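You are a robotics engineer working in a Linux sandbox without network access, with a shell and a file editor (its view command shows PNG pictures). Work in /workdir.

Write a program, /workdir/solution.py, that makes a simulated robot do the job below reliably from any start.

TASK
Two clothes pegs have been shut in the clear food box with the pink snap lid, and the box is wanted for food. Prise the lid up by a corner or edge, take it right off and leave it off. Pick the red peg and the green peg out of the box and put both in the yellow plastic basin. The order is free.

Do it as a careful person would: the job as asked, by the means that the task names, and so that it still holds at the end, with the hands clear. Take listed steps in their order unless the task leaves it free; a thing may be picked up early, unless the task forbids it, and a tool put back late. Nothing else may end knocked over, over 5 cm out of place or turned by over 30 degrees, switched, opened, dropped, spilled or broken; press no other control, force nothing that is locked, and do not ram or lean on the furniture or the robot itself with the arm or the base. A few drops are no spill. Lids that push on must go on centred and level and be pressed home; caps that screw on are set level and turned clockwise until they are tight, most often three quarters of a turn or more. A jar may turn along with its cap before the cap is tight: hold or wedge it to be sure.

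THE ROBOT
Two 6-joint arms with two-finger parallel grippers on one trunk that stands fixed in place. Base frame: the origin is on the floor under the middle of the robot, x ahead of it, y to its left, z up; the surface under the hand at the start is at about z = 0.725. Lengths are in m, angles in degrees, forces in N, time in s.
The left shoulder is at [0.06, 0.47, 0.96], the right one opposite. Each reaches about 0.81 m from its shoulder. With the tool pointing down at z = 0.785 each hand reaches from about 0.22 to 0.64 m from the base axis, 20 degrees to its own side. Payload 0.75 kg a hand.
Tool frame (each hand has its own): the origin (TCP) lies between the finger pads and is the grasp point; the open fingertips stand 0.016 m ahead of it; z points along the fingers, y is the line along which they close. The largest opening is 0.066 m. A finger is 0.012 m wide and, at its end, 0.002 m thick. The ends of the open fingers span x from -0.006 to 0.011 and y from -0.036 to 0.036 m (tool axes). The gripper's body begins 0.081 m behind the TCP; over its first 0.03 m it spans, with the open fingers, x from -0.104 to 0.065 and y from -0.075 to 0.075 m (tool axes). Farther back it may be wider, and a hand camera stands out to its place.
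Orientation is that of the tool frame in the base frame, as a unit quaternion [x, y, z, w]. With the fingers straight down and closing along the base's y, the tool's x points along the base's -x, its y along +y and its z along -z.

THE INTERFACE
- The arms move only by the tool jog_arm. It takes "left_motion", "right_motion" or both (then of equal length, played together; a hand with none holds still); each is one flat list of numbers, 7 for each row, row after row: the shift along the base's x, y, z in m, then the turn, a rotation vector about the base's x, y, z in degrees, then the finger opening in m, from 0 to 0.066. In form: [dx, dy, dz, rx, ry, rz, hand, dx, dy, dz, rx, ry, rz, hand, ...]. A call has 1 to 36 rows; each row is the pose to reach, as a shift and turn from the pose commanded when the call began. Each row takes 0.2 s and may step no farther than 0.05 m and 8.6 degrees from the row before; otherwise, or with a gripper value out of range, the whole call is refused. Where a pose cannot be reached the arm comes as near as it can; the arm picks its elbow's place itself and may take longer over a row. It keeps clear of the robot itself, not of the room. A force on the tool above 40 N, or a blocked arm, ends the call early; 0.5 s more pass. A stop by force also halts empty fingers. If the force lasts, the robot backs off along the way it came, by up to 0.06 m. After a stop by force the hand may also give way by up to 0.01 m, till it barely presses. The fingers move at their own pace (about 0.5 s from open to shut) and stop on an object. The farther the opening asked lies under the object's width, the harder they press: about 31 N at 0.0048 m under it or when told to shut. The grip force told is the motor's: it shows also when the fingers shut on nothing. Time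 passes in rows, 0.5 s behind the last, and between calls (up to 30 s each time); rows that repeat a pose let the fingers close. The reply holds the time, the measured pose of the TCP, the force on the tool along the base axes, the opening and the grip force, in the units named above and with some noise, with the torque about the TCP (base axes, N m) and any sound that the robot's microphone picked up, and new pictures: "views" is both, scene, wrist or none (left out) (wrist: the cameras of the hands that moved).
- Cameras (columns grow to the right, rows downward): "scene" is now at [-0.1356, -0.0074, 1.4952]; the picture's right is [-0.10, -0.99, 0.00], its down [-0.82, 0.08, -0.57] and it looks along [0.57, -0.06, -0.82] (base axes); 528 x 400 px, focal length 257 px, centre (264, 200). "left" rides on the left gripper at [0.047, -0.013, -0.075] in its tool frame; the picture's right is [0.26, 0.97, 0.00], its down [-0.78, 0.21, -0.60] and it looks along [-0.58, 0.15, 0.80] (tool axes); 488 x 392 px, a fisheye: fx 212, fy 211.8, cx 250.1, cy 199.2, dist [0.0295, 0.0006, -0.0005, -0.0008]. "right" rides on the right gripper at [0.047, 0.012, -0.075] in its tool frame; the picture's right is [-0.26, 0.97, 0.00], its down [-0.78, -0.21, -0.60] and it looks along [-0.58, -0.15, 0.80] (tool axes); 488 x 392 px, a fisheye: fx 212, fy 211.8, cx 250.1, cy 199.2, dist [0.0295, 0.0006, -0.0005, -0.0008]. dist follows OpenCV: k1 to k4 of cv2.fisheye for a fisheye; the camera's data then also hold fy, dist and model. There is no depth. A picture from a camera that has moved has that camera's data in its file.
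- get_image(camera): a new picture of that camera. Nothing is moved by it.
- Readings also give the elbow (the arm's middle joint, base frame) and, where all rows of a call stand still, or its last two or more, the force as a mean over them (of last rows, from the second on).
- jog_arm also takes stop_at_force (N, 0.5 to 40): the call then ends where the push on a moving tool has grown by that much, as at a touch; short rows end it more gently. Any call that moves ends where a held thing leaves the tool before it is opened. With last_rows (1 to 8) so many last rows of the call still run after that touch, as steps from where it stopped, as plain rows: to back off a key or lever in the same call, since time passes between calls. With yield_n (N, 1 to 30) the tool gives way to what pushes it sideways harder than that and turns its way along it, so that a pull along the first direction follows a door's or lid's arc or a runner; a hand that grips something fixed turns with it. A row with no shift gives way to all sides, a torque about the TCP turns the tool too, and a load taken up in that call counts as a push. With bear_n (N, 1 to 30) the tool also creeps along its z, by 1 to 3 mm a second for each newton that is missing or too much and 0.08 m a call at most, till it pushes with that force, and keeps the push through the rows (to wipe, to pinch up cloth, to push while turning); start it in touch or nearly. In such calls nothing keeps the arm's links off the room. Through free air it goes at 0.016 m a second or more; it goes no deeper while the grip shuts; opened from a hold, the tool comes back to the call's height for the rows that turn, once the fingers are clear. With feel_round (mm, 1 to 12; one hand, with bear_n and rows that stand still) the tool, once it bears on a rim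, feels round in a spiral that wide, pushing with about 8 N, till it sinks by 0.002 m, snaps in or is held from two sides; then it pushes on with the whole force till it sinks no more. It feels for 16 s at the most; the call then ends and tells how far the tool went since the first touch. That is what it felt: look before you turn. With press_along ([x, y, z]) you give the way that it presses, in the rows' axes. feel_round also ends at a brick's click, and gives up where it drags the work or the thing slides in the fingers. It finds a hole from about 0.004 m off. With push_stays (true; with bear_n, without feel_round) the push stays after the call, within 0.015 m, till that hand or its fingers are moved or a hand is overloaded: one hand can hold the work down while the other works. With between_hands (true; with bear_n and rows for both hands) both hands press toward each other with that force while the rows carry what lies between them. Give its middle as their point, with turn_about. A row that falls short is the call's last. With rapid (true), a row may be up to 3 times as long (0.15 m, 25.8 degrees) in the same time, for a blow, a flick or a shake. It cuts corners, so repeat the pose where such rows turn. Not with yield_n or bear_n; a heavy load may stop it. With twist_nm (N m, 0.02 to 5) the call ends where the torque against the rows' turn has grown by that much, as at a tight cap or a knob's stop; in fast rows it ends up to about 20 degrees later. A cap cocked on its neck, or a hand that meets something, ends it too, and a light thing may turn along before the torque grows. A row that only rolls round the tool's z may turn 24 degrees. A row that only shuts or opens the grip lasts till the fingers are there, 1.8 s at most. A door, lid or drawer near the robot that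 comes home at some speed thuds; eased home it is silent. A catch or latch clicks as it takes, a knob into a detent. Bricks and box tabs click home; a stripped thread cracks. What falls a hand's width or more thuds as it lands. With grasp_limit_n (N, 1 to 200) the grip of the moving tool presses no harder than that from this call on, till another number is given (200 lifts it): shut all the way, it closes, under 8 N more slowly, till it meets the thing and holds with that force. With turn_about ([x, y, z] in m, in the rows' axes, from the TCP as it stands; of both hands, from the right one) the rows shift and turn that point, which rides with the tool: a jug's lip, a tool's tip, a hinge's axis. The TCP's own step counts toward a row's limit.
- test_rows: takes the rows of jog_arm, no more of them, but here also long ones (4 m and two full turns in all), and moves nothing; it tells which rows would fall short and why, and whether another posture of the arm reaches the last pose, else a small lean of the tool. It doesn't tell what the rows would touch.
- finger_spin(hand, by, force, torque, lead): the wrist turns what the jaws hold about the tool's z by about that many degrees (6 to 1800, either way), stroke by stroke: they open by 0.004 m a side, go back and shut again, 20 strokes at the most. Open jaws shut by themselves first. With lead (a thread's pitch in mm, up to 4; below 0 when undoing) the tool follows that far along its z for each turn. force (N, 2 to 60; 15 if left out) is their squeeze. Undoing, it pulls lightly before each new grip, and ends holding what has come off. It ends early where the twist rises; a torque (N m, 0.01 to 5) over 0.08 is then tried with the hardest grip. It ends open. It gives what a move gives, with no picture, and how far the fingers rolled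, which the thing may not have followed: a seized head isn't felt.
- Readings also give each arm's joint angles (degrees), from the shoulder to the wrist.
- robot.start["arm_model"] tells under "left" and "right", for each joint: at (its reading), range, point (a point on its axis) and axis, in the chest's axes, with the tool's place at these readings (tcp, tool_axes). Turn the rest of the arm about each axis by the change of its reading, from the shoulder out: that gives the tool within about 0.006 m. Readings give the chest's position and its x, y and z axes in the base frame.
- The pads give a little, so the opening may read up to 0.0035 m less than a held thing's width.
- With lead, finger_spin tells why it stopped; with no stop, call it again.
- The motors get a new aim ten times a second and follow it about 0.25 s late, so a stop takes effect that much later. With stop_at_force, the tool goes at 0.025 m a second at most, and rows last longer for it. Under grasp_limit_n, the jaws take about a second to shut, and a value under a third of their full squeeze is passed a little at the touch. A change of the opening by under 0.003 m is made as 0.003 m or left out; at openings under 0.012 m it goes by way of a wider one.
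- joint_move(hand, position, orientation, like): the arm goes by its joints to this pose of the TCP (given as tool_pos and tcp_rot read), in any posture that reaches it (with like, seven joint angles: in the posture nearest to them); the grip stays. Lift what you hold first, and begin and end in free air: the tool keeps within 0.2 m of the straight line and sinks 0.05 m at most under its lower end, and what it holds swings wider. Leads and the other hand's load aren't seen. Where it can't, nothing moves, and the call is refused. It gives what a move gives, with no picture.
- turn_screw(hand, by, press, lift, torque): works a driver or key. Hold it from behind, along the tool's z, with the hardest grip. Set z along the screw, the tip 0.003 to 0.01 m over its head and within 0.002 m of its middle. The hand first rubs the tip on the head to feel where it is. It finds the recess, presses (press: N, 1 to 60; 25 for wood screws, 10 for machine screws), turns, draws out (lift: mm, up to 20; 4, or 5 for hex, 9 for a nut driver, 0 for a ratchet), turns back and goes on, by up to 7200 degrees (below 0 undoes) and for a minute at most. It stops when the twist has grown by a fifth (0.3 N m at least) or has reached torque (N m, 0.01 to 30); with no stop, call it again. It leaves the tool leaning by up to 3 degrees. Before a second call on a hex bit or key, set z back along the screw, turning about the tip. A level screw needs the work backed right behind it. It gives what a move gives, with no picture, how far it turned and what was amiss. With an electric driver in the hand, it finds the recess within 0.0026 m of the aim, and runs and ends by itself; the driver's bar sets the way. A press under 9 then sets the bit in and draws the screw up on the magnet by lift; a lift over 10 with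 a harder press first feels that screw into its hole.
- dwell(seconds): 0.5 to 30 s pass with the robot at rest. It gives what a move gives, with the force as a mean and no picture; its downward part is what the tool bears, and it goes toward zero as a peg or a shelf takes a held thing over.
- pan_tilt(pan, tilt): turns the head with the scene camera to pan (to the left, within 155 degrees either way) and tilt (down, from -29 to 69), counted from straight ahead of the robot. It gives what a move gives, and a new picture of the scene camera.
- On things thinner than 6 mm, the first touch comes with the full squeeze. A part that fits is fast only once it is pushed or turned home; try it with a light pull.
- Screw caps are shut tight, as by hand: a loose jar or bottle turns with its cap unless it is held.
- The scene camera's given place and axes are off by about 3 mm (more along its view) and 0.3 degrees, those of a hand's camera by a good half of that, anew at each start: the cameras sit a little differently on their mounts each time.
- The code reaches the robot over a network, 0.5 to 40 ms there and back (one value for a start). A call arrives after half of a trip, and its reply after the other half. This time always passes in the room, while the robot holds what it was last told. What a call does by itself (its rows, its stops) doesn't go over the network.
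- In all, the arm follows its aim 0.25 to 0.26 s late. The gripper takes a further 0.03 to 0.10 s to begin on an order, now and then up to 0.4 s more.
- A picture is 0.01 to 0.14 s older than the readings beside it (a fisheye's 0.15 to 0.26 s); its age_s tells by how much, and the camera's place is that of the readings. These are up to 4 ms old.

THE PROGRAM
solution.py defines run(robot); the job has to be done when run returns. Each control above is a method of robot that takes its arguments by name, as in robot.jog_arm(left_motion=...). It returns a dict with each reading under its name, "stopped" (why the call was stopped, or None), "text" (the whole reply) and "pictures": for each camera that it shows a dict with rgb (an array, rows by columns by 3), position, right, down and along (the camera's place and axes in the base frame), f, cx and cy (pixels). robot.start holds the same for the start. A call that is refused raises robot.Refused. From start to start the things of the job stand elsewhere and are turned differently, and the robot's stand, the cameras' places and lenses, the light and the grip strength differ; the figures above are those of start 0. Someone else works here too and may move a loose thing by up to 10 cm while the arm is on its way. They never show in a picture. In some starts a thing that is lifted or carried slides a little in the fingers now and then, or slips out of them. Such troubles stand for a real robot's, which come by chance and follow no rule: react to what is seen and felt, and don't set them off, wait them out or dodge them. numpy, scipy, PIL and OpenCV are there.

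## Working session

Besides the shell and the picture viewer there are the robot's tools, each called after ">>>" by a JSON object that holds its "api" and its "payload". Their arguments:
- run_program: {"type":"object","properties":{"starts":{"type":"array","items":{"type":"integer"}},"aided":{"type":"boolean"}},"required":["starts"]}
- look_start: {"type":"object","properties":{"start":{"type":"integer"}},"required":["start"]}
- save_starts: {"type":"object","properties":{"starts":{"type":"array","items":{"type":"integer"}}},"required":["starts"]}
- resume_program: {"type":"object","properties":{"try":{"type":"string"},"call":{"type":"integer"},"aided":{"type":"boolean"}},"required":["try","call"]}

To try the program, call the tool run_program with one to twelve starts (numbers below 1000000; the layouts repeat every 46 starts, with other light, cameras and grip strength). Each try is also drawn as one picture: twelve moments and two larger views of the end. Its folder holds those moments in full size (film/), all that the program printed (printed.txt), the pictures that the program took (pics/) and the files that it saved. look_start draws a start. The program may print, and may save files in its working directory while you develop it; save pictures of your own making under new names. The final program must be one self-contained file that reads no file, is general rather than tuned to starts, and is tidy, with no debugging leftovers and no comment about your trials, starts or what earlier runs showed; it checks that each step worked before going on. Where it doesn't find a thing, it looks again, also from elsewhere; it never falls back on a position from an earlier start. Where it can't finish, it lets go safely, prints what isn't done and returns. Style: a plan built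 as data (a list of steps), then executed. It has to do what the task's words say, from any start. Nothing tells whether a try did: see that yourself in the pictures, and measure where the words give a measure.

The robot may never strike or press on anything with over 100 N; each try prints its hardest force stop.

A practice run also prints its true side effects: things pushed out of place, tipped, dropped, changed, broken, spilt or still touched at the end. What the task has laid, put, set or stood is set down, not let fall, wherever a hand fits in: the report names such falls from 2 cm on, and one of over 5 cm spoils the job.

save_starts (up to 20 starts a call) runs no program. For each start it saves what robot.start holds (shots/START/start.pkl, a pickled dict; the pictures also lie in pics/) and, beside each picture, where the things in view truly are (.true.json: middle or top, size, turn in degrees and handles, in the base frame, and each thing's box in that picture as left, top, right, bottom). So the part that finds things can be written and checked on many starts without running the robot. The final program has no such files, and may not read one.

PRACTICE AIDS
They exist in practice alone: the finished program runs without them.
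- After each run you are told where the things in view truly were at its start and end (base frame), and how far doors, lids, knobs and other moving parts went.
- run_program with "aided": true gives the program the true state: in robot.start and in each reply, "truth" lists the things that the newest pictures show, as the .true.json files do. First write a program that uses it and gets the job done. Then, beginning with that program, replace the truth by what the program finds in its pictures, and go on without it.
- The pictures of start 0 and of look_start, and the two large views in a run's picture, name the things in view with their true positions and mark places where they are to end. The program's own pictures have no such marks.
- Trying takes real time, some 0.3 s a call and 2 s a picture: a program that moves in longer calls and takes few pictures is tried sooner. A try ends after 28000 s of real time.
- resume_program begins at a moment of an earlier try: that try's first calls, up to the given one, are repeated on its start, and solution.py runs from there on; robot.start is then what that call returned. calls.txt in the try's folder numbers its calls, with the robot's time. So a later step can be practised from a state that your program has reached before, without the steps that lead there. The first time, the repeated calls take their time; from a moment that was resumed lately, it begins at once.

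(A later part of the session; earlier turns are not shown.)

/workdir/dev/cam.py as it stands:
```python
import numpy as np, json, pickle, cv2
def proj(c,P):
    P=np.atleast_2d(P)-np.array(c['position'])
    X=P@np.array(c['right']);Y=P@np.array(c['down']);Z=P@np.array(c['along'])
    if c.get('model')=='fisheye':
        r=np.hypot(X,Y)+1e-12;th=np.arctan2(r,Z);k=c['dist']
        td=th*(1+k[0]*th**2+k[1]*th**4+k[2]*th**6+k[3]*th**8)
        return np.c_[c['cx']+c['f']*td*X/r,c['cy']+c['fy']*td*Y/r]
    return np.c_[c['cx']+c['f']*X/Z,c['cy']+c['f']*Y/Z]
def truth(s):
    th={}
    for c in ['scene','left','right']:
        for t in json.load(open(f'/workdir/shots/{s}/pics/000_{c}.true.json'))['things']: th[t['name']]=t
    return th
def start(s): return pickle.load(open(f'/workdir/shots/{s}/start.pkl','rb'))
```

```bash
cd /workdir && sed -n 420,800p dev/main.py
```

```text
        self.held = None  # the pose of a held peg in the tool frame
        self.sag = 0.012  # how much higher the fingertips read than they are
        outward = np.sign(self.chain.shoulder[1])
        self.rest = self.chain.shoulder + [0.26, 0.1 * outward, 0.03]

    def read(self, name):
        return self.job.reply[f"{self.side}_{name}"]

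    @property
    def tool(self):
        return Pose(np.array(self.read("tool_pos")), Rotation.from_quat(self.read("tcp_rot")).as_matrix())

    @property
    def tip(self):
        return self.tool.at(TIP)

    @property
    def angles(self):
        return np.array(self.read("joint angles"))[Chain.JOINTS]

    def can_reach(self, *tools):
        return all(self.chain.posture(tool) is not None for tool in tools)

    def command(self, control, aimed, **arguments):
        """Make a call that aims the first three joints at these angles, and note how far they trail."""
        self.job.call(control, **arguments)
        self.play = np.clip(aimed - self.chain.arm_angles(self.tool), *Chain.PLAY)

    def motion(self, moves):
        return {f"{self.side}_motion": np.ravel([[*move, self.opening] for move in moves]).tolist()}

    def play_rows(self, moves, aimed):
        self.command("jog_arm", aimed, **self.motion(moves))

    def jog(self, move, pace=0.035, hold=0):
        """Shift and turn the command, after taking up the play of the joints that have to reverse."""
        start, end = self.tool, self.tool.moved(move)
        change = self.chain.arm_angles(end) - self.chain.arm_angles(start)
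        play = np.select([change < -0.12, change > 0.12], Chain.PLAY, self.play)
        first, last = (start.move_to(self.chain.swung(tool, play - self.play)) for tool in (start, end))
        count = int(min(32, 1 + max(np.linalg.norm(move[:3]) / pace, np.linalg.norm(move[3:]) / 7)))
        self.play_rows([*np.linspace(first, last, count + 1), *[last] * hold], self.chain.arm_angles(end) + play)

    def reach(self, tool, tries=1, near=0.0015, **style):
        """Command what is missing to the pose, again and again: the soft joints stop short of a command."""
        for _ in range(tries):
            self.jog(self.tool.move_to(tool), **style)
            if np.linalg.norm(tool.at(TIP) - self.tip) < near:
                break

    def slide(self, shift, **style):
        self.reach(Pose(self.tool.position + shift, self.tool.rotation), **style)

    def relax(self):
        """Aim the joints at where they are, so that their friction no longer shows in the force."""
        tool, slack = self.tool, Chain.PLAY.mean(axis=0)
        self.play_rows([tool.move_to(self.chain.swung(tool, slack - self.play))] * 2, self.chain.arm_angles(tool) + slack)

    def sink(self, tool):
        """Lower the hand to a pose and on till it touches down, then take its weight off; tells whether it did."""
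        pressed = 0
        for overrun in np.arange(0.005, 0.04, 0.007):
            goal = Pose(tool.position - overrun * UP, tool.rotation)
            self.reach(goal, pace=0.006)
            short = self.tool.position[2] - goal.position[2]
            pressed += max(short, 0)
            if short > 0.004:
                self.slide(pressed * UP)
                return True
        return False

    def overhead(self, tool):
        """A pose at the clear height over this one, drawn in as far as the arm's length asks."""
        inward = unit((self.chain.shoulder - tool.position) * [1, 1, 0])
        raised = tool.position + max(0, CLEAR_Z - tool.position[2]) * UP
        poses = [Pose(raised + draw * inward, tool.rotation) for draw in np.arange(0, 0.13, 0.02)]
        return next((pose for pose in poses if self.can_reach(pose)), poses[0])

    def travel(self, tool):
        """Go to a pose in free air by way of the clear height."""
        if self.tool.position[2] < CLEAR_Z - 0.03:
            self.reach(self.overhead(self.tool))
        high = self.overhead(tool)
        posture = self.chain.posture(high)
        if posture is None:
            raise Setback(f"the {self.side} arm does not reach there")
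        self.command("joint_move", posture[:3], hand=self.side, position=high.position.tolist(),
                     orientation=Rotation.from_matrix(high.rotation).as_quat().tolist(),
                     like=np.insert(posture, 2, 0).tolist())
        self.reach(tool, tries=2, near=0.008)

    def park(self):
        if apart(self.tool.position, self.rest) > 0.05:
            self.travel(Pose(self.rest, aim(0, 90)))

    def grip(self, opening):
        self.opening = opening
        self.jog(STILL, hold=2)

    def holds(self, least, most):
        return self.opening == 0 and least < self.read("opening") < most

    def upright(self, point, headings, most_lean):
        """The most upright orientation with one of these headings in which the fingertips reach a point."""
        across = unit(np.cross(point - self.chain.shoulder, UP))
        for lean in range(0, most_lean + 1, 3):
            for heading in headings:
                rotation = turn(lean * across) @ aim(heading, 90)
                if self.can_reach(*(tool_pose(point + rise * UP - back * rotation[:, 2], rotation)
                                    for rise, back in ((-0.02, 0), (0.02, 0.1)))):
                    return rotation
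        return None

    def look(self):
        self.jog(STILL)
        picture = self.job.picture("get_image", self.side, camera=self.side)
        finger = FINGER + [0, self.read("opening") / 2, 0]
        picture.hide([self.tool.at(finger * [1, side, 1]) for side in (-1, 1)])
        if self.load in PEGS:
            picture.hide([self.tool.at(self.held.at(np.vstack(PEG_BODIES)))])
        return picture


# ----------------------------------------------------------------------- job

HEAD_VIEWS = [(8, 52), (-20, 48), (30, 48), (0, 64)]  # pan and tilt
HEAD_SPREAD = (30, 30, 4, 3, 3, 15)  # how far off a guess may be, in millimetres and degrees
LOOSE_SPREAD = (50, 50, 40, 10, 10, 30)
HAND_SPREAD = (30, 30, 30, 6, 6, 10)
CLOSE_SPREAD = (8, 8, 8, 2, 2, 4)
BASIN_SPREAD = (30, 30, 20, 2, 2, 1)
PEG_SPREAD = (30, 30, 30, 1.5, 1.5, 30)


class Job:
    """The robot, its last readings and what is known of the things."""

    def __init__(self, robot):
        self.robot, self.reply = robot, robot.start
        self.gains = {name: white_balance(data["rgb"]) for name, data in robot.start["pictures"].items()}
        self.arms = self.left, self.right = Arm(self, "left"), Arm(self, "right")
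        self.box = self.lid = self.basin = self.table = None
        self.lid_state = "shut"  # then "loose", then "lifted"
        self.failed_prises = 0
        self.shifted = 0  # how far the box has been pushed toward the left hand
        self.pegs = {}  # where each was last seen or let go
        self.missed = {colour: [] for colour in PEGS}  # places where it has since been sought in vain

    def send(self, control, **arguments):
        """Make a call and listen for the lid."""
        try:
            reply = getattr(self.robot, control)(**arguments)
        except self.robot.Refused as refusal:
            raise Setback(f"{control} was refused: {refusal}") from None
        heard = str(reply.get("heard"))
        if self.lid_state == "shut" and "pop" in heard:
            self.lid_state = "loose"
        elif self.lid_state == "loose" and "click" in heard:
            self.lid_state = "shut"
        return reply

    def call(self, control, **arguments):
        self.reply = self.send(control, **arguments)
        if self.reply["stopped"]:
            raise Setback(self.reply["stopped"])

    def picture(self, control, name, **arguments):
        return Picture(self.send(control, **arguments)["pictures"][name], self.gains[name])

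    def head_views(self):
        for arm in self.arms:
            arm.park()
        for pan, tilt in HEAD_VIEWS:
            yield self.picture("pan_tilt", "scene", pan=pan, tilt=tilt)

    def jog_both(self, moves):
        left, right = (arm.motion(np.outer([0.25, 0.5, 0.75, 1], move)) for arm, move in zip(self.arms, moves))
        self.call("jog_arm", **left, **right)

    def squeeze(self):
        """The level force between the hands, on the left one, by the torques on the turrets, which rub least."""
        levers = [arm.tool.position - arm.chain.shoulder for arm in self.arms]
        torques = [sign * (np.cross(lever, arm.read("wrist_force"))[2] + arm.read("torque")[2])
                   for arm, lever, sign in zip(self.arms, levers, (1, -1))]
        return np.r_[np.linalg.solve([(-lever[1], lever[0]) for lever in levers], torques), 0]


def survey(job):
    """Find the lid, the basin and the bare table with the head camera."""
    middle = np.array([0.5, 0.0, 0.0])
    on_box = job.lid_state != "lifted"
    height, spread = (LID_Z, HEAD_SPREAD) if on_box else (BASIN_RIM_Z, LOOSE_SPREAD)
    lid = basin = None
    for picture in job.head_views():
        basin = basin or find(picture, BASIN, Pose(middle + BASIN_RIM_Z * UP, LEVEL), HEAD_SPREAD, 0.6)
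        lid = lid or find(picture, LID, Pose(middle + height * UP, LEVEL), spread, 0.9)
        if basin and lid:
            job.box = lid.levelled() if on_box else job.box
            job.lid, job.basin, job.table = lid, basin, TableMap(picture, job.box.position)
            return
    raise Setback("the lid and the basin are not both in sight")


# ------------------------------------------------------------------- the lid
# Places are given in the lid's frame, whose y axis runs along the box toward the left hand.

WALL = unit([0, 1, -0.1])  # the outward normal of the end wall at the left hand


class Touch(namedtuple("Touch", "rotation tip")):
    """A way to hold the hand in the lid's frame, and the point of the fingers that is aimed."""

    def at(self, lid, place):
        return tool_pose(lid.at(place), lid.rotation @ self.rotation, self.tip)


def backing(heading, pitch):
    """The wide open hand with the edge of its lower pad flat against an end wall."""
    fingers = aim(heading, pitch)[:, 2]
    rotation = frame(fingers, np.cross(fingers, [0, 1, 0]))
    return Touch(rotation, np.array([0.004, -0.033 * np.sign(rotation[2, 1]), 0.016]))


# The fingers' shells slide on the box.  It is held by the pads, which stand out on the side away from the camera.
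PRISES = [Touch(frame(aim(-90 + slant, 24)[:, 2], WALL), np.array([-0.001, 0, 0.016]))
          for slant in (34, 42, -34, 26, -26, 50, -42)]
PRISE_PATH = [(-0.01, 0.14, 0.06), (0, 0.11, 0.02), (0, 0.092, -0.021), (0, 0.0755, -0.021)]
BACK_PATH = [(-0.02, -0.12, 0.07), (0, -0.10, 0.01), (0, -0.086, -0.018), (0, -0.074, -0.018)]
PINCHES = [Touch(aim(-90, 10, roll), TIP) for roll in (90, 270)]
PINCH_PATH = [(0, 0.13, 0.06), (0, 0.10, 0.004), (0, 0.072, 0.004)]
LAY_PATH = [(0.06, 22), (0.04, 30), (0.022, 38), (0.012, 44)]  # height of the fingertips, pitch


def reachable(arm, lid, touches, path):
    return [touch for touch in touches
            if arm.can_reach(arm.overhead(touch.at(lid, path[0])), *(touch.at(lid, place) for place in path))]


def first_reachable(arm, lid, touches, path):
    for touch in reachable(arm, lid, touches, path):
        return touch
    raise Setback(f"the {arm.side} hand does not reach the box")


def backings(arm, lid):
    radial = bearing(lid.at(BACK_PATH[-1]) - arm.chain.shoulder) - lid.heading
    return [backing(radial + swing, pitch) for pitch in (36, 32, 28, 24) for swing in (30, 20, 10, 0)]


def see_lid(arm, expected, spread, within):
    lid = find(arm.look(), LID, expected, spread, within)
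    if lid is None:
        raise Setback(f"the {arm.side} hand does not see the lid where it was")
    return lid


def shift_box(job, distance):
    """Push the box along its length, with the two left fingertips apart so that it goes straight."""
    left, end = job.left, -np.sign(distance)
    path = [(0, 0.11 * end, 0.05), (0, 0.10 * end, -0.03), (0, 0.074 * end + distance, -0.03)]
    push = first_reachable(left, job.lid, [Touch(aim(-90 * end, pitch, roll), TIP)
                                           for pitch in (55, 62, 48) for roll in (180, 0)], path)
    left.opening = 0.05
    left.travel(push.at(job.lid, path[0]))
    lid = see_lid(left, job.lid, HAND_SPREAD, 0.05)
    left.reach(push.at(lid, path[1]), tries=3, near=0.003, pace=0.015)
    job.shifted += distance
    left.reach(push.at(lid, path[2]), tries=2, near=0.003, pace=0.005)
    left.slide(0.015 * end * lid.rotation[:, 1])
    left.reach(hover(left.tool, 0.05))
    survey(job)


def bring_in_reach(job):
    """Push the box toward the right hand if that cannot get to it."""
    for _ in range(3):
        for distance in np.arange(0, 0.2, 0.004):
            lid = Pose(job.lid.at([0, -distance, 0]), job.lid.rotation)
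            if reachable(job.right, lid, backings(job.right, lid), BACK_PATH):
                break
        else:
            break
        if distance == 0:
            return
        shift_box(job, -distance - 0.012)
    raise Setback("the box is out of the right hand's reach")


def clamp_box(job, along, force):
    """Press the hands toward each other; returns the moves that end the pressure."""
    undo = np.zeros((2, 6))
    job.right.relax()
    for _ in range(7):
        spare = 35 - max(np.linalg.norm(arm.read("wrist_force")) for arm in job.arms)
        more = min(force - job.squeeze() @ along, spare, 10)
        if more < 2:
            break
        leads = [arm.chain.lead(arm.angles, sign * more * along) for arm, sign in zip(job.arms, (-1, 1))]
        job.jog_both(leads)
        undo -= leads
    return undo


def prise_lid(job):
    """Clamp the box endwise between the hands and spread the left fingers under the lid's edge.

    The lower finger holds the wall down while the upper one lifts the lid.
    """
    left, right = job.arms
    if job.lid_state != "shut":
        return
    bring_in_reach(job)
    back = first_reachable(right, job.lid, backings(right, job.lid), BACK_PATH)
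    prise = first_reachable(left, job.lid, PRISES, PRISE_PATH)
    left.opening, right.opening = 0.008, 0.066
    left.travel(prise.at(job.lid, PRISE_PATH[0]))
    right.travel(back.at(job.lid, BACK_PATH[0]))

    far_view = see_lid(right, job.lid, HAND_SPREAD, 0.05)
    right.reach(back.at(far_view, BACK_PATH[1]), tries=2, near=0.005)
    far_view = see_lid(right, far_view, CLOSE_SPREAD, 0.02)
    for place in BACK_PATH[2:]:
        right.reach(back.at(far_view, place), tries=2, near=0.003, pace=0.012)

    lid = see_lid(left, job.lid, HAND_SPREAD, 0.05)
    left.reach(prise.at(lid, PRISE_PATH[1]), tries=3, near=0.002, pace=0.012)
    lid = see_lid(left, lid, HAND_SPREAD, 0.02)
    lower = 0.002 * min(job.failed_prises, 2) * UP
    for place in PRISE_PATH[2:]:
        left.reach(prise.at(lid, place - lower), tries=3, near=0.002, pace=0.012)

    along = lid.levelled().rotation[:, 1]
    undo = clamp_box(job, along, 23 if job.failed_prises else 20)
    for opening in (0.022, 0.032, 0.044):
        if job.lid_state == "shut":
            left.grip(opening)
    job.jog_both(undo)
    left.slide(0.03 * along, tries=2, near=0.008, pace=0.01)
    right.reach(hover(right.tool, 0.05), tries=2, near=0.015, pace=0.015)
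    if job.lid_state == "shut":
        job.failed_prises += 1
        raise Setback("the lid did not pop")
    survey(job)


def return_box(job):
    if abs(job.shifted) > 0.025:
        shift_box(job, -job.shifted)


def lay_poses(place, roll):
    """Tool poses that lay a lid, held by its end, down on the table at a level pose."""
    return [tool_pose(place.at([0, 0.07, height]), place.rotation @ aim(-90, pitch, roll))
            for height, pitch in LAY_PATH]


def lid_place(job, roll):
    """The nearest stretch of bare table that has room for the lid and the hand behind it."""
    footprint = np.vstack([ring(0.058, 0.08, 0, 5), [(0, y, 0) for y in np.arange(-0.06, 0.17, 0.02)]])
    places = [Pose(np.array([job.box.position[0] + x, job.box.position[1] + y, TABLE_Z]), turn(heading * UP))
              for x in np.arange(-0.14, 0.15, 0.02) for y in np.arange(0.2, 0.45, 0.02) for heading in (0, 25)]

    def cost(place):
        room = min(job.table.room_at(place.at(footprint)).min(), 0.03)
        return apart(place.position, job.box.position) + 0.002 * place.heading - 10 * room

    for place in sorted(places, key=cost):
        if job.left.can_reach(*lay_poses(Pose(place.position + job.left.sag * UP, place.rotation), roll)):
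            return Pose(place.position + job.left.sag * UP, place.rotation)
    raise Setback("there is no place for the lid")


def lay_lid(job):
    """Set the held lid's far end on the table, then ease the grip and tip the hand out from under it."""
    left = job.left
    roll = 90 if left.tool.rotation[2, 1] > 0 else 270
    place = lid_place(job, roll)
    first, *rest = lay_poses(place, roll)
    left.reach(Pose(first.position + max(0.05, left.tip[2] - first.at(TIP)[2]) * UP, first.rotation), pace=0.025)
    left.reach(first, tries=3, near=0.003, pace=0.012)
    left.load = None
```

```bash
cd /workdir && sed -n 800,1100p dev/main.py; cat dev/wrap.py; cat dev/h0.py; cat dev/h1.py; cat dev/mk2.sh dev/mk4.sh
```

```text
    left.load = None
    left.grip(0.016)
    for pose in rest:
        left.reach(pose, pace=0.006)
    left.grip(0.026)
    left.slide(0.03 * place.rotation[:, 1] + 0.006 * UP, pace=0.008)


def lift_lid(job):
    """Pinch the loose lid by its end and lift it clear of the box."""
    left = job.left
    pinch = first_reachable(left, job.lid, PINCHES, PINCH_PATH)
    left.opening = 0.032
    left.travel(pinch.at(job.lid, PINCH_PATH[0]))
    lid = see_lid(left, job.lid, HAND_SPREAD, 0.05)
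    if job.lid_state == "loose":
        left.sag = lid.position[2] - LID_Z - 0.002
    left.reach(pinch.at(lid, PINCH_PATH[1]), tries=3, near=0.002, pace=0.02)
    left.reach(pinch.at(lid, PINCH_PATH[2]), tries=3, near=0.002, pace=0.006)
    left.grip(0)
    if job.lid_state == "shut" or not left.holds(0.004, 0.016):
        left.grip(0.032)
        raise Setback("the fingers did not get the loose lid")
    left.load, job.lid_state = "lid", "lifted"
    left.slide(0.06 * UP, tries=2, near=0.01, pace=0.01)


def lid_is_off(job):
    x, y, _ = np.abs(job.box.local(job.lid.position))
    return job.lid_state == "lifted" and (x > 0.13 or y > 0.17 or job.lid.position[2] < BOX_FLOOR_Z + 0.01)


def remove_lid(job):
    if not job.left.load:
        prise_lid(job)
        if lid_is_off(job):
            return
        lift_lid(job)
    lay_lid(job)
    survey(job)
    if not lid_is_off(job):
        raise Setback("the lid is still at the box")


# ------------------------------------------------------------------ the pegs

EASY_LEAN, BASIN_LEAN, MOST_LEAN = 15, 33, 45


def near_headings(heading):
    return [heading + change for change in (0, 30, -30, 60, -60, 90, -90)]


def box_floor(job):
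    return job.box.position + (BOX_FLOOR_Z - LID_Z) * UP


def basin_floor(basin):
    return basin.position - BASIN_DEPTH * UP


def serves(arm, point, lean):
    return arm.upright(point, near_headings(0), lean) is not None


def nearest_arm(job, point):
    return min(job.arms, key=lambda arm: apart(arm.chain.shoulder, point))


def patches(picture, colour, z, near):
    """Rough poses of the patches of a peg's colour that are no larger than a peg, the nearest first."""
    found = []
    for blob in picture.blobs(PEGS[colour], least=3 if picture.fisheye is None else 25):
        points = picture.on_level(np.argwhere(blob)[:, ::-1], z)
        if np.ptp(points, axis=0).max() < 0.1:
            found.append(blob_poses(picture, PEGS[colour], blob, z)[0])
    return sorted(found, key=lambda peg: apart(peg.position, near))


def expect_peg(job, colour):
    """Where to look for a peg: where it last was or, failing that, where the head camera sees its colour."""
    in_box = Pose(box_floor(job) + PEG_HEIGHT / 2 * UP, job.box.rotation)
    last, missed = job.pegs.get(colour, in_box), job.missed[colour]
    if not missed:
        return last

    def untried(places):
        return [place for place in places if apart(place.position, last.position) < 0.5
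                and all(apart(place.position, other) > 0.04 for other in missed)]

    for picture in job.head_views():
        for place in untried(patches(picture, colour, TABLE_Z + 0.025, last.position)):
            return place
    return (untried([Pose(basin_floor(job.basin), LEVEL), in_box]) + [last])[0]


def go_over(job, arm, point, heading, height):
    """Send a free hand to look down on a point, with the other one out of its way."""
    for other in job.arms:
        if other is not arm:
            other.park()
    rotation = arm.upright(point, near_headings((heading + 90) % 180 - 90), MOST_LEAN)
    if rotation is None:
        raise Setback(f"the {arm.side} hand does not reach there")
    arm.travel(hover(tool_pose(point, rotation), height))


def grasp_pose(arm, peg, other):
    """Fingers across the peg between its spring and its nose, where they best clear the other peg."""
    def clearance(offset):
        if other is None:
            return 0
        fingers = peg.at([(offset + x, y, 0) for x in (-0.009, 0, 0.009) for y in (-0.014, 0.014)])
        limbs = other.at([(x, side * (0.005 - min(x, 0) / 5), 0)
                          for x in np.linspace(-0.031, 0.031, 21) for side in (-1, 1)])
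        return min(0.006, min(apart(finger, limb) for finger in fingers for limb in limbs))

    offset = max((0.007, 0.01, 0.013, 0.016, 0.019), key=clearance)
    point = peg.levelled().at([offset, 0, -PEG_HEIGHT / 2])
    headings = sorted((peg.heading, peg.heading + 180), key=lambda h: -aim(h, 90)[:, 0] @ arm.tool.rotation[:, 0])
    rotation = arm.upright(point, headings, MOST_LEAN)
    if rotation is None:
        raise Setback(f"the {arm.side} hand does not reach the peg")
    return tool_pose(point, rotation)


def pick_peg(job, arm, colour, expected):
    """Come down on a peg in stages, looking anew at each, pinch it and lift it."""
    other_colour, = set(PEGS) - {colour}
    arm.opening = 0.026
    go_over(job, arm, expected.position, expected.heading, 0.12)
    peg, other = expected, None
    for height, within in ((0.08, 0.2), (0.025, 0.025), (0.025, 0.012)):
        picture = arm.look()
        peg = find(picture, PEGS[colour], peg.levelled(), PEG_SPREAD, within)
        if peg is None:
            job.missed[colour].append(expected.position)
            raise Setback(f"the {arm.side} hand does not see the {colour} peg where it was")
        job.pegs[colour], job.missed[colour] = peg, []
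        other = find(picture, PEGS[other_colour], other or peg, PEG_SPREAD, 0.07) or other
        grasp = grasp_pose(arm, peg, other)
        arm.reach(hover(grasp, height), tries=3, near=0.002, pace=0.015)
    arm.sink(grasp)
    arm.grip(0)
    if not arm.holds(0.004, 0.019):
        arm.grip(0.026)
        raise Setback(f"the fingers did not get the {colour} peg")
    arm.load, arm.held = colour, grasp.inverse().carry(peg)
    floor = BOX_FLOOR_Z if apart(peg.position, job.box.position) < 0.13 else TABLE_Z
    arm.sag = np.clip(arm.tip[2] - floor, -0.005, 0.03)
    arm.reach(hover(arm.tool, 0.085), tries=2, near=0.01, pace=0.015)


def setting_pose(arm, point, rotation):
    """The tool pose that has the middle of the held peg over a point, with the fingertips at its height."""
    return tool_pose(point + rotation @ (TIP - arm.held.position) * [1, 1, 0], rotation)


def carry(arm, point, height):
    """Take the held peg over a point at a safe height; returns the hand's orientation there."""
    rotation = arm.upright(point, near_headings(bearing(-arm.tool.rotation[:, 0])), MOST_LEAN)
    if rotation is None:
        raise Setback(f"the {arm.side} hand does not reach the place for the peg")
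    above = hover(setting_pose(arm, point, rotation), height)
    safe = max(above.position[2], LID_Z + 0.06)
    if arm.tool.position[2] < safe - 0.02:
        arm.slide((safe - arm.tool.position[2]) * UP)
    arm.reach(Pose(np.r_[above.position[:2], safe], rotation), tries=2, near=0.01, pace=0.025)
    return rotation


def set_down(job, arm, point, rotation):
    """Lower the held peg till it touches down at about this point, let go and draw back."""
    tool = setting_pose(arm, point, rotation)
    arm.reach(hover(tool, 0.03), tries=3, near=0.003, pace=0.015)
    if not arm.sink(tool):
        raise Setback("the peg did not touch down")
    job.pegs[arm.load], arm.load = arm.tool.carry(arm.held), None
    arm.grip(0.024)
    arm.reach(hover(arm.tool, 0.025), pace=0.008)
    arm.reach(hover(arm.tool, 0.09), tries=2, near=0.015)


def put_on_table(job, arm):
    """Lay the held peg on bare table where both hands reach it."""
    points = job.table.points[::2, ::2].reshape(-1, 3)
    stretch = np.max([np.linalg.norm((points - other.chain.shoulder)[:, :2], axis=1) for other in job.arms], axis=0)
    crowding = np.maximum(0.07 - job.table.room_at(points), 0)
    crowding += np.maximum(0.2 - np.linalg.norm((points - job.box.position)[:, :2], axis=1), 0)
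    spot = points[np.argmin(np.maximum(stretch, 0.58) + 0.05 * stretch + 3 * crowding)] + arm.sag * UP
    set_down(job, arm, spot, carry(arm, spot, 0.1))


def see_basin(arm, expected, within):
    picture = arm.look()
    basin = find(picture, BASIN, expected.levelled(), BASIN_SPREAD, within)
    if basin is None:
        raise Setback(f"the {arm.side} hand does not see the basin where it was")
    floor = basin_floor(basin)
    inside = {colour for colour in PEGS if colour != arm.load
              and any(apart(peg.position, floor) < 0.055 for peg in patches(picture, colour, floor[2] + 0.01, floor))}
    return basin, inside


def put_in_basin(job, arm):
    colour = arm.load
    carry(arm, basin_floor(job.basin), 0.15)
    basin, _ = see_basin(arm, job.basin, 0.05)
    rotation = carry(arm, basin_floor(basin), 0.12)
    aside = (0.012 if colour == "green" else -0.012) * rotation[:, 1] * [1, 1, 0]
    arm.reach(hover(setting_pose(arm, basin_floor(basin) + aside, rotation), 0.08), tries=2, near=0.005, pace=0.02)
    basin, _ = see_basin(arm, basin, 0.025)
    set_down(job, arm, basin_floor(basin) + aside, rotation)
    if colour not in see_basin(arm, basin, 0.1)[1]:
        raise Setback(f"the {colour} peg is not seen in the basin")


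def pegs_in_basin(job):
    arm = nearest_arm(job, job.basin.position)
    arm.opening = 0.066
    go_over(job, arm, basin_floor(job.basin), 0, 0.13)
    return see_basin(arm, job.basin, 0.05)[1]


def move_peg(job, colour):
    """Take a peg to the basin, handing it on by way of the table if one arm cannot do it all."""
    basin = basin_floor(job.basin)
    for _ in range(3):
        arm = next((arm for arm in job.arms if arm.load == colour), None)
        if arm is None:
            peg = expect_peg(job, colour)
            if apart(peg.position, basin) < 0.1 and colour in pegs_in_basin(job):
                return
            arm = nearest_arm(job, basin)
            if not serves(arm, peg.position, EASY_LEAN if apart(peg.position, job.box.position) < 0.13 else BASIN_LEAN):
                arm = nearest_arm(job, peg.position)
            pick_peg(job, arm, colour, peg)
        if arm is nearest_arm(job, basin) or serves(arm, basin, BASIN_LEAN):
            put_in_basin(job, arm)
            return
        put_on_table(job, arm)
    raise Setback(f"the {colour} peg did not get to the basin")


def check_pegs(job):
    """Look into the basin once more and fetch a peg that is not there."""
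    for colour in set(PEGS) - pegs_in_basin(job):
        move_peg(job, colour)
        raise Setback(f"the {colour} peg had to be fetched again")


# ------------------------------------------------------------------ the plan

def clear_hands(job):
    for arm in job.arms:
        arm.park()


def regroup(job):
    """After a setback: note what was lost, draw the hands back the way they came and take a fresh look."""
    for arm in job.arms:
        if arm.load and not arm.holds(0.003, 0.02):
            if arm.load in PEGS:
                job.pegs[arm.load] = Pose(np.r_[arm.tip[:2], BOX_FLOOR_Z], LEVEL)
            arm.load = None
        if arm.load == "lid":
            return
        if arm.tip[2] < LID_Z + 0.03:
            arm.reach(hover(arm.tool, 0.05), tries=2, near=0.015, pace=0.015)
    survey(job)


def let_go(job):
    """Set down whatever is still held and draw the hands back."""
    for arm in job.arms:
        if arm.load == "lid":
            lay_lid(job)
        elif arm.load:
            put_on_table(job, arm)
    clear_hands(job)


Step = namedtuple("Step", "title action arguments tries")

PLAN = [
    Step("find the box and the basin", survey, (), 2),
    Step("prise the lid up", prise_lid, (), 7),
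    Step("push the box back", return_box, (), 3),
    Step("take the lid off", remove_lid, (), 6),
    Step("put the green peg in the basin", move_peg, ("green",), 8),
    Step("put the red peg in the basin", move_peg, ("red",), 8),
    Step("check the basin", check_pegs, (), 4),
    Step("clear the hands", clear_hands, (), 2),
]
GIVE_UP = Step("let go", let_go, (), 3)


def carry_out(job, step):
    for attempt in range(step.tries):
        try:
            if attempt:


# ---- development logging
import pickle as _pickle, time as _time
np.set_printoptions(precision=3, suppress=True, linewidth=220)
_find, _call, _picture = find, Job.call, Job.picture
_state = dict(n=0, truth=None)
def _mm(v): return (np.asarray(v) * 1000).round().astype(int).tolist()
def find(picture, shape, guess, spread, within):
    t = _time.process_time(); pose = _find(picture, shape, guess, spread, within)
    _pickle.dump(dict(n=picture.n, shape=shape.name, guess=tuple(guess), spread=spread, within=within, pose=pose and tuple(pose)), open('finds.pkl', 'ab'))
    print(f"   FIND #{picture.n} {shape.name}", pose and (_mm(pose.position), rotvec_of(pose.rotation).round(1).tolist(), 'moved', _mm(pose.position - guess.position)), round(_time.process_time() - t, 1))
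    return pose
def _log_call(self, control, **a):
    try: _call(self, control, **a)
    finally:
        R = self.reply
        for side in ([a['hand']] if 'hand' in a else [k[:-7] for k in a if k.endswith('_motion')]):
            arm = self.left if side == 'left' else self.right
            m = a.get(side + '_motion')
            import inspect
            who = [f.function for f in inspect.stack()[1:9] if f.function not in ('jog', 'play_rows', 'command', 'reach', 'carry_out', 'run', '<genexpr>')][:2]
            print(f"[{R['clock']}] {'<'.join(who)} {side[0]}", 'JM' if m is None else _mm(m[-7:-4]), '->', _mm(arm.tip), 'F', np.round(arm.read('wrist_force')).astype(int).tolist(), arm.read('opening'), 'q', arm.angles.round().astype(int).tolist() if m is None else '', R.get('heard') or '', R['stopped'] or '')
def _log_picture(self, control, name, **a):
    r = self.send(control, **a); p = Picture(r['pictures'][name], self.gains[name]); _state['n'] += 1; p.n = _state['n']
    side = name if name != 'scene' else 'left'
    _pickle.dump(dict(pic=r['pictures'][name], gains=self.gains[name], name=name, read={k: v for k, v in self.reply.items() if k not in ('pictures', 'text')}, truth=r.get('truth')), open(f'p{p.n:02d}.pkl', 'wb'))
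    T = r.get('truth') or []
    print(f"  PIC #{p.n} {name}", ' | '.join(f"{t['name'].split()[-1]} {_mm(t['centre'])} {t.get('yaw'):.0f} {t.get('tilt')}" for t in T if t['name'] in ('lid', 'food box', 'plastic basin', 'clothes peg')))
    return p
Job.call, Job.picture = _log_call, _log_picture
def peek(job, name='left', tag=''):
    r = job.robot.get_image(camera=name); T = r.get('truth') or []
    print(f"  PEEK {tag}", ' | '.join(f"{t['name'].split()[-1]} {_mm(t['centre'])} {t.get('yaw'):.0f} {t.get('tilt')}" for t in T if t['name'] in ('lid', 'food box')),
          *[f"{a.side[0]} {_mm(a.tip)} F {np.round(a.read('wrist_force')).astype(int).tolist()}" for a in job.arms])
import builtins as _b
def print(*a, **k):
    with open('log.txt', 'a') as f: _b.print(*a, file=f)
    if not str(a[0]).startswith(('[', '  ', 'PEEK')): _b.print(*a)
_MODEL = {'left': {'at': [44.19, 22.69, 0.0, 79.33, 0.0, 78.6, 44.02], 'range': [[-175.0, 175.0], [-104.0, 70.0], [0.0, 0.0], [2.0, 178.0], [-175.0, 175.0], [-105.0, 126.0], [-175.0, 175.0]], 'point': [[0.06, 0.47, -0.048], [0.06, 0.47, 0.0], [0.06, 0.47, 0.0], [0.1824, 0.351, 0.2538], [0.3226, 0.2147, 0.2122], [0.3927, 0.1465, 0.1913], [0.3919, 0.1473, 0.0866]], 'axis': [[0.0, 0.0, -1.0], [0.6971, 0.717, 0.0], [0.0, 0.0, 0.0], [0.6971, 0.717, 0.0], [-0.7013, 0.6818, 0.2082], [0.6971, 0.717, 0.0001], [0.0077, -0.0076, 0.9999]], 'slides': [False, False, False, False, False, False, False], 'tcp': [0.3913, 0.148, -0.0084], 'tool_axes': [[-1.0, 0.0022, 0.007], [0.0023, 1.0, 0.0076], [-0.0069, 0.0076, -0.9999]]}, 'right': {'at': [41.0, 9.61, 0.0, 89.81, 0.01, 81.16, 40.82], 'range': [[-175.0, 175.0], [-104.0, 70.0], [0.0, 0.0], [2.0, 178.0], [-175.0, 175.0], [-105.0, 126.0], [-175.0, 175.0]], 'point': [[0.06, -0.47, -0.0481], [0.06, -0.47, 0.0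], [0.06, -0.47, 0.0], [0.1421, -0.3986, 0.2858], [0.291, -0.2692, 0.2531], [0.3655, -0.2045, 0.2367], [0.3647, -0.2052, 0.132]], 'axis': [[0.0, 0.0, 1.0], [-0.656, 0.7548, 0.0], [0.0, 0.0, 0.0], [-0.656, 0.7548, 0.0], [0.7446, 0.6472, -0.1637], [-0.656, 0.7548, 0.0001], [-0.0078, -0.0066, -0.9999]], 'slides': [False, False, False, False, False, False, False], 'tcp': [0.364, -0.2058, 0.037], 'tool_axes': [[-1.0, -0.0021, 0.007], [-0.0022, 1.0, -0.0066], [-0.007, -0.0066, -1.0]]}}
_init = Job.__init__
def _resume_init(self, robot):
    if 'arm_model' not in robot.start:
        robot.start['arm_model'] = _MODEL
        robot.start.setdefault('chest position', [0, 0, 0.96]); robot.start.setdefault('chest axes', np.eye(3).tolist())
        robot.start['pictures'] = {n: robot.get_image(camera=n)['pictures'][n] for n in ('left', 'right', 'scene')}
    _init(self, robot)
Job.__init__ = _resume_init

_clamp = clamp_box
def clamp_box(job, along, force):
    undo = _clamp(job, along, force)
    print('  CLAMP', job.squeeze().round(0), [np.round(a.read('wrist_force')).tolist() for a in job.arms])
    return undo

def tl(job):
    T = job.robot.get_image(camera='scene')['truth']
    return ''.join(f"{_mm(t['centre'])}{t['yaw']:.0f}/{t['tilt']}" for t in T if t['name'] == 'lid').replace(', ', ',') or '?'
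def prising(slant, pitch, lead, flip=1):
    R = frame(aim(-90 + slant, pitch)[:, 2], flip * WALL)
    for roll in np.arange(0, 40, 0.5):
        for sg in (1, -1):
            Q = R @ turn(sg * roll * UP)
            if Q[:, 1] @ WALL * np.sign(Q[2, 1]) >= lead - 0.003 and (roll or lead <= 0): return Touch(Q, np.array([-0.001 if flip > 0 else 0.0086, 0, 0.016]))
def set_back(job):
    right = job.right
    back = first_reachable(right, job.lid, backings(right, job.lid), BACK_PATH)
    right.travel(back.at(job.lid, BACK_PATH[0]))
    far_view = see_lid(right, job.lid, HAND_SPREAD, 0.05)
    right.reach(back.at(far_view, BACK_PATH[1]), tries=2, near=0.005)
    far_view = see_lid(right, far_view, CLOSE_SPREAD, 0.02)
    for place in BACK_PATH[2:]:
        right.reach(back.at(far_view, place), tries=2, near=0.003, pace=0.012)
def approach(job, prise, z):
    left = job.left
    left.travel(prise.at(job.lid, PRISE_PATH[0]))
    lid = see_lid(left, job.lid, HAND_SPREAD, 0.06)
    left.reach(prise.at(lid, PRISE_PATH[1]), tries=3, near=0.002, pace=0.012)
    lid = see_lid(left, lid, HAND_SPREAD, 0.02)
    for y in (0.092, 0.0755):
        left.reach(prise.at(lid, (0, y, z)), tries=2, near=0.002, pace=0.012)
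    return lid
PLAN = [Step("find", survey, (), 1), Step("prise", lambda job: prise_lid(job), (), 1)]

def prise_lid(job):
    left, right = job.arms
    set_back(job)
    for v in [(-34, 15, 0.1), (-34, 24, 0.1), (42, 24, 0.1), (34, 15, 0.1), (-20, 12, 0.1), (-34, 24, 0.0), (-34, 15, 0.2), (-45, 15, 0.1), (26, 18, 0.04, -1)]:
        prise = prising(*v)
        if not reachable(left, job.lid, [prise], PRISE_PATH): print(v, 'unreachable'); continue
        left.opening = 0.014
        try:
            lid = approach(job, prise, -0.017)
            loc = lambda: str((lid.local(left.tool.at(prise.tip)) * 1000).round().astype(int).tolist()).replace(', ', ',')
            out = [loc(), tl(job)]
            undo = clamp_box(job, lid.levelled().rotation[:, 1], 16)
            out += ['H%.0f' % job.squeeze()[1], loc(), tl(job)]
            left.jog(np.r_[0, 0, -0.0015, 0, 0, 0])
            for k in range(3):
                left.slide([0, 0, -0.004]); out += ['%.0f(%.0f)' % (lid.local(left.tool.at(prise.tip))[2] * 1000, left.read('wrist_force')[2])]
            print(v, *out, tl(job), job.lid_state)
            job.jog_both(undo)
        except Setback as e: print(v, str(e)[:50])
        left.slide([0, 0.03, 0.008], tries=2, near=0.005)
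cd /workdir; cat dev/main.py dev/wrap.py > solution.py
cd /workdir; cat dev/main.py dev/wrap.py dev/h0.py dev/$1.py > solution.py
```

```bash
cd /workdir && sed -n 1096,1120p dev/main.py; ls runs | tail -20; grep -n -A22 "travel\|JM" runs/042_start3/log.txt | sed -n 1,70p; cat dev/t25.py
```

```text
def carry_out(job, step):
    for attempt in range(step.tries):
        try:
            if attempt:
                regroup(job)
            step.action(job, *step.arguments)
            return True
        except Setback as setback:
            print(f"{step.title}: {setback}")
    return False


def run(robot):
    job = Job(robot)
    for index, step in enumerate(PLAN):
        if not carry_out(job, step):
            carry_out(job, GIVE_UP)
            print("Not done:", "; ".join(step.title for step in PLAN[index:]))
            return
    print("Done: the lid is off and both pegs are in the basin.")
037_start0
037_start1
037_start3
038_start0
038_start1
038_start3
039_start3
040_start0
040_start3
041_start0
041_start3
042_start3
042_start36
043_start0
043_start1
043_start17
043_start36
043_start5
044_start1
044_start9
1:[2.2] travel<park l JM -> [317, 569, 967] F [12, 4, 2] 0.066 q [-21, -12, 118, 0, 76, -21]  
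2:[3.2] travel<park l [-1, 1, 11] -> [316, 570, 977] F [8, 3, 0] 0.066 q   
3:[5.1] travel<park r JM -> [319, -569, 967] F [11, -3, 1] 0.066 q [-21, -12, 118, 0, 75, -21]  
4:[6.1] travel<park r [-3, 0, 10] -> [315, -571, 977] F [9, -2, -2] 0.066 q   
5-  PIC #1 scene box [486, 50, 789] 90 0 | basin [524, -233, 751] 70 0
6-   FIND #1 basin ([525, -233, 779], [-7.2, 0.8, 155.2], 'moved', [25, -233, 3]) 0.0
7-   FIND #1 lid ([490, 49, 818], [0.4, -1.7, 0.4], 'moved', [-10, 49, 2]) 0.0
8:[10.9] travel<prise_lid l JM -> [480, 192, 939] F [2, 0, 4] 0.066 q [20, 15, 127, 130, 47, 146]  
9:[12.4] travel<prise_lid l [0, -1, -62] -> [479, 192, 875] F [1, 1, 6] 0.0077 q   
10:[15.4] travel<prise_lid r JM -> [429, -82, 929] F [-10, -9, 2] 0.066 q [35, 17, 106, 66, 32, 156]  
11:[16.6] travel<prise_lid r [31, 32, -20] -> [460, -49, 910] F [-11, -9, 2] 0.066 q   
12-[17.5] look<see_lid r [0, 0, 0] -> [460, -48, 910] F [-10, -9, 2] 0.066 q   
13-  PIC #2 right box [486, 50, 789] 90 0 | basin [524, -233, 751] 70 0 | lid [486, 50, 816] 90 0 | peg [687, 244, 730] 90 0
14-   FIND #2 lid ([477, 57, 817], [0.0, 0.9, 2.3], 'moved', [-13, 8, -2]) 0.1
15-[18.8] prise_lid r [14, 28, -59] -> [474, -23, 850] F [-11, -9, 4] 0.066 q   
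16-[19.7] look<see_lid r [0, 0, 0] -> [475, -22, 850] F [-13, -10, 4] 0.066 q   
17-  PIC #3 right box [486, 50, 789] 90 0 | basin [524, -233, 751] 70 0 | lid [486, 50, 816] 90 0 | peg [687, 244, 730] 90 0
18-   FIND #3 lid ([478, 57, 817], [0.0, 0.8, 2.5], 'moved', [1, 1, 1]) 0.0
19-[21.2] prise_lid r [-2, 16, -27] -> [471, -6, 822] F [-11, -10, 5] 0.066 q   
20-[22.1] prise_lid r [1, 12, 1] -> [473, 7, 823] F [-12, -10, 6] 0.066 q   
21-[23.1] look<see_lid l [0, 0, 0] -> [478, 191, 873] F [-1, 1, 5] 0.0077 q   
22-  PIC #4 left box [486, 53, 789] 90 0 | peg [477, 47, 769] 90 0 | basin [524, -233, 751] 70 0 | peg [502, 67, 769] 90 0 | lid [486, 53, 816] 90 0 | peg [687, 244, 730] 90 0
23-   FIND #4 lid ([483, 56, 804], [1.1, 2.2, 1.7], 'moved', [-7, 7, -14]) 0.0
24-[25.0] prise_lid l [8, -25, -41] -> [484, 167, 831] F [-8, 5, 6] 0.0077 q   
25-[25.9] prise_lid l [-1, 0, -2] -> [485, 167, 831] F [-5, 2, 6] 0.0077 q   
26-[26.9] look<see_lid l [0, 0, 0] -> [485, 167, 831] F [-5, 3, 6] 0.0077 q   
27-  PIC #5 left box [486, 54, 789] 90 0 | peg [477, 47, 769] 90 0 | basin [524, -233, 751] 70 0 | peg [502, 68, 769] 90 0 | lid [486, 54, 816] 90 0 | peg [687, 244, 730] 90 0
28-   FIND #5 lid ([483, 57, 805], [1.2, 2.2, 3.0], 'moved', [0, 2, 1]) 0.0
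29-[28.7] prise_lid l [-5, -17, -45] -> [478, 152, 783] F [-6, 5, 9] 0.0077 q   
30-[29.7] prise_lid l [2, 1, 2] -> [479, 150, 784] F [-7, 4, 10] 0.0077 q   
31-[30.6] prise_lid l [3, 1, 14] -> [480, 151, 785] F [5, -3, -12] 0.0077 q   
32-[31.8] prise_lid l [-3, -16, -15] -> [480, 137, 786] F [-8, 6, 8] 0.0077 q   
33-[33.1] clamp_box<prise_lid l [-3, -8, 5] -> [482, 136, 785] F [-9, 11, 5] 0.0077 q   
--
46:[44.8] travel<park l [-1, 1, 155] -> [482, 165, 937] F [-2, 0, -9] 0.0216 q   
47:[48.2] travel<park l JM -> [314, 568, 964] F [1, -1, -8] 0.0216 q [-21, -12, 119, 0, 75, -21]  
48:[49.1] travel<park l [2, 2, 14] -> [315, 571, 977] F [1, 1, -6] 0.0216 q   
49:[50.5] travel<park r [-41, -44, 83] -> [430, -70, 943] F [11, 11, -4] 0.066 q   
50:[53.5] travel<park r JM -> [320, -570, 968] F [13, -4, 0] 0.066 q [-21, -12, 118, 0, 75, -21]  
51:[54.5] travel<park r [-3, 0, 10] -> [316, -570, 978] F [10, -3, -1] 0.066 q   
52-  PIC #6 scene box [489, 54, 789] 90 0 | peg [480, 48, 769] 90 0 | basin [524, -233, 751] 70 0 | peg [505, 68, 769] 89 0
53-   FIND #6 basin ([525, -233, 779], [-7.3, 0.8, 155.1], 'moved', [25, -233, 3]) 0.1
54-   FIND #6 lid ([494, 52, 818], [0.5, -1.8, 0.2], 'moved', [-6, 52, 2]) 0.0
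55:[58.5] travel<lift_lid l JM -> [489, 183, 937] F [-10, 3, 4] 0.0216 q [10, 32, 100, 89, 75, 137]  
56:[59.6] travel<lift_lid l [3, -2, -58] -> [493, 181, 879] F [-11, 3, 5] 0.0317 q   
57-[60.5] look<see_lid l [0, 0, 0] -> [494, 181, 878] F [-5, 0, 5] 0.0317 q   
58-  PIC #7 left box [489, 54, 789] 90 0 | basin [524, -233, 751] 70 0 | peg [505, 68, 769] 89 0 | lid [489, 53, 817] 89 0 | peg [687, 244, 730] 90 0
59-   FIND #7 lid ([491, 55, 807], [1.6, 0.8, 1.7], 'moved', [-3, 3, -12]) 0.1
60-[62.2] lift_lid<remove_lid l [-5, -27, -66] -> [485, 156, 813] F [-12, 4, 8] 0.0317 q   
61-[63.1] lift_lid<remove_lid l [3, -1, 0] -> [489, 155, 813] F [-12, 4, 7] 0.0317 q   
62-[64.9] lift_lid<remove_lid l [1, -28, 0] -> [490, 127, 813] F [-13, 5, 7] 0.0317 q   
63-[66.4] grip<lift_lid l [0, 0, 0] -> [491, 126, 813] F [-12, 5, 8] 0.0091 q   
64-[68.6] slide<lift_lid l [0, 0, 74] -> [492, 125, 871] F [14, -4, -10] 0.0086 q   
65-[71.4] lay_lid<remove_lid l [-117, 217, 3] -> [377, 340, 883] F [11, 1, -8] 0.0086 q   
66-[74.1] lay_lid<remove_lid l [-3, 3, -114] -> [370, 343, 778] F [-7, -2, 7] 0.0086 q   
67-[75.2] lay_lid<remove_lid l [3, -1, -4] -> [374, 343, 773] F [-8, -1, 8] 0.0086 q   
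68-[76.5] grip<lay_lid l [0, 0, 0] -> [374, 343, 773] F [-6, -1, 7] 0.0156 q   
69-[77.9] lay_lid<remove_lid l [2, -1, -8] -> [374, 342, 755] F [8, 3, -12] 0.0156 q   
70-[79.4] lay_lid<remove_lid l [0, -1, -17] -> [374, 342, 736] F [7, 2, -11] 0.0156 q   
71-[80.5] lay_lid<remove_lid l [0, -2, -8] -> [374, 343, 726] F [9, 1, -5] 0.0163 q   
72-[81.9] grip<lay_lid l [0, 0, 0] -> [374, 340, 730] F [8, 0, -4] 0.0252 q   
73-[83.5] slide<lay_lid l [5, 31, 11] -> [374, 371, 735] F [-4, -1, -8] 0.0262 q   
74:[85.4] travel<park l [0, 0, 201] -> [381, 372, 935] F [-1, 2, -8] 0.0262 q   
75:[88.3] travel<park l JM -> [315, 568, 964] F [1, -1, -9] 0.0262 q [-21, -12, 119, 0, 75, -21]  
76:[89.2] travel<park l [2, 2, 14] -> [315, 570, 977] F [1, 0, -7] 0.0262 q   
77-  PIC #8 scene box [489, 49, 789] 89 0 | basin [524, -233, 751] 70 0 | peg [505, 63, 769] 89 0 | lid [374, 264, 730] 88 0
78-   FIND #8 basin ([525, -233, 779], [-7.3, 1.0, 159.1], 'moved', [25, -233, 3]) 0.1
79-   FIND #8 lid ([367, 257, 750], [-0.7, 2.5, -2.0], 'moved', [-133, 257, -26]) 0.0
80:[92.6] travel<go_over l JM -> [468, 77, 922] F [-19, 18, -5] 0.0262 q [44, 44, 46, 0, 86, 44]  
81:[93.8] travel<go_over l [16, -16, -32] -> [485, 61, 890] F [-14, 12, -2] 0.0262 q   
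import sys,time,numpy as np,cv2
sys.path.insert(0,'dev')
from main import *
from cam import truth,start
class R: Refused=RuntimeError
ims=[];out=[]
for s in range(46):
    r=R(); r.start=start(s); T=truth(s); job=Job(r)
    pic=Picture(r.start['pictures']['scene'],job.gains['scene'])
    tl=Pose(np.array(T['lid']['centre']),LEVEL)
    job.box=job.lid=tl; job.table=TableMap(pic,tl.position)
    for d in np.arange(0,0.15,0.004):
        lid=Pose(tl.position-[0,d,0],LEVEL)
        if reachable(job.right,lid,backings(job.right,lid),BACK_PATH): break
    pr=[k for k,t in enumerate(PRISES) if reachable(job.left,lid,[t],PRISE_PATH)]
    if d or pr[:1]!=[0]: out.append(f'{s}: d{d:.3f} {pr}')
    if s in (1,3,9,14,24,37):
        points = job.table.points[::2, ::2].reshape(-1, 3)
        stretch = np.max([np.linalg.norm((points - o.chain.shoulder)[:, :2], axis=1) for o in job.arms], axis=0)
        crowding = np.maximum(0.07 - job.table.room_at(points), 0)+np.maximum(0.2 - np.linalg.norm((points - job.box.position)[:, :2], axis=1), 0)
        spot=points[np.argmin(np.maximum(stretch, 0.58) + 0.05 * stretch + 3 * crowding)]
        im=r.start['pictures']['scene']['rgb'].copy()
        for p in pic.project(job.table.points[(job.table.room>0)&(job.table.room<0.006)]): cv2.circle(im,tuple(np.clip(p,-999,999).round().astype(int).tolist()),0,(0,0,255),-1)
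        cv2.circle(im,tuple(pic.project(spot)[0].round().astype(int).tolist()),3,(255,0,0),-1); ims.append(im[90:290,60:460]); print(s,spot,job.table.room_at(spot))
print('; '.join(out))
cv2.imwrite('dev/o.png',np.vstack([np.hstack(ims[:3]),np.hstack(ims[3:])])[...,::-1])
```

```bash
cd /workdir && cat runs/044_start1/printed.txt | head -40; cat runs/044_start9/printed.txt | head -30; cat dev/show.py
```

```text
(-34, 15, 0.1) [-1,76,-18] [411,98,816]90/0 H19 [0,75,-19] [413,97,817]91/0 -19(12) -20(15) -22(15) [414,98,817]90/1 shut
(-34, 24, 0.1) [0,78,-19] [415,96,816]88/0 H18 [2,76,-18] [416,94,821]87/4 -24(5) -30(6) -35(6) [414,97,817]89/1 shut
(42, 24, 0.1) unreachable
(34, 15, 0.1) the left hand does not see the lid where it was
(-20, 12, 0.1) [-1,76,-18] [415,98,816]89/0 H18 [0,72,-18] [414,104,817]88/0 -18(9) -18(14) -19(15) [417,104,817]86/1 shut
(-34, 24, 0.0) [1,76,-16] [418,100,816]87/0 H16 [2,75,-16] [419,100,817]87/1 -17(11) -20(12) -24(11) [419,102,818]87/1 shut
(-34, 15, 0.2) [1,76,-18] [420,99,816]86/0 H15 [2,74,-18] [420,100,817]85/1 -19(14) -20(14) -23(10) [423,100,817]83/1 shut
(-45, 15, 0.1) the left hand does not see the lid where it was
(26, 18, 0.04, -1) [0,75,-17] [423,99,816]83/0 H14 [3,73,-16] [425,98,817]82/0 -23(8) -28(8) -32(9) [425,101,817]82/1 shut
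Done: the lid is off and both pegs are in the basin.
(-34, 15, 0.1) [0,76,-18] [450,99,816]90/0 H16 [-2,69,-18] [448,106,818]89/2 -18(12) -19(13) -20(18) [450,106,819]88/3 shut
(-34, 24, 0.1) [0,75,-18] [449,106,816]88/0 H20 [-3,72,-21] [451,107,820]89/3 -25(4) -30(6) -33(5) [453,117,852]95/16 shut
(42, 24, 0.1) [1,75,-17] [457,104,816]97/0 H14 [4,73,-14] [463,101,817]93/1 -18(10) -21(10) -25(10) [464,103,817]92/1 shut
(34, 15, 0.1) the left hand does not see the lid where it was
(-20, 12, 0.1) [1,75,-16] [463,102,816]92/0 H15 [-1,68,-16] [456,108,817]85/1 -16(11) -17(15) -17(17) [457,108,818]85/1 shut
(-34, 24, 0.0) [0,74,-18] [458,108,816]86/0 H16 [0,69,-16] [458,104,817]87/0 -18(8) -26(6) -33(6) [458,106,818]87/1 shut
(-34, 15, 0.2) [-1,75,-17] [459,106,816]88/0 H18 [-2,69,-17] [459,106,818]90/2 -18(12) -18(16) -18(18) [460,107,819]90/3 shut
(-34, 15, 0.2) stopped in row 1 (left hand): the force on the too
(-45, 15, 0.1) unreachable
(26, 18, 0.04, -1) [-1,75,-16] [460,107,817]89/1 H17 [1,70,-16] [462,109,819]89/2 -16(13) -17(16) -17(18) [464,109,820]89/3 shut
Done: the lid is off and both pegs are in the basin.
import sys,numpy as np
from PIL import Image,ImageDraw
# usage: show.py out scale cols file[:l,t,r,b] ...
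out,S,cols=sys.argv[1],float(sys.argv[2]),int(sys.argv[3]); ims=[]
import pickle
for a in sys.argv[4:]:
    f,*c=a.split(':')
    im=Image.fromarray(pickle.load(open(f,'rb'))['pic']['rgb']) if f.endswith('.pkl') else Image.open(f).convert('RGB')
    if c: im=im.crop([int(v) for v in c[0].split(',')])
    im=im.resize((int(im.width*S),int(im.height*S)),Image.BICUBIC)
    ImageDraw.Draw(im).text((3,3),'/'.join(f.split('/')[-3:]),fill=(0,255,0))
    ims.append(im)
w=max(i.width for i in ims);h=max(i.height for i in ims)
M=Image.new('RGB',(w*cols,h*((len(ims)+cols-1)//cols)))
for k,i in enumerate(ims): M.paste(i,(k%cols*w,k//cols*h))
M.save(out)
```

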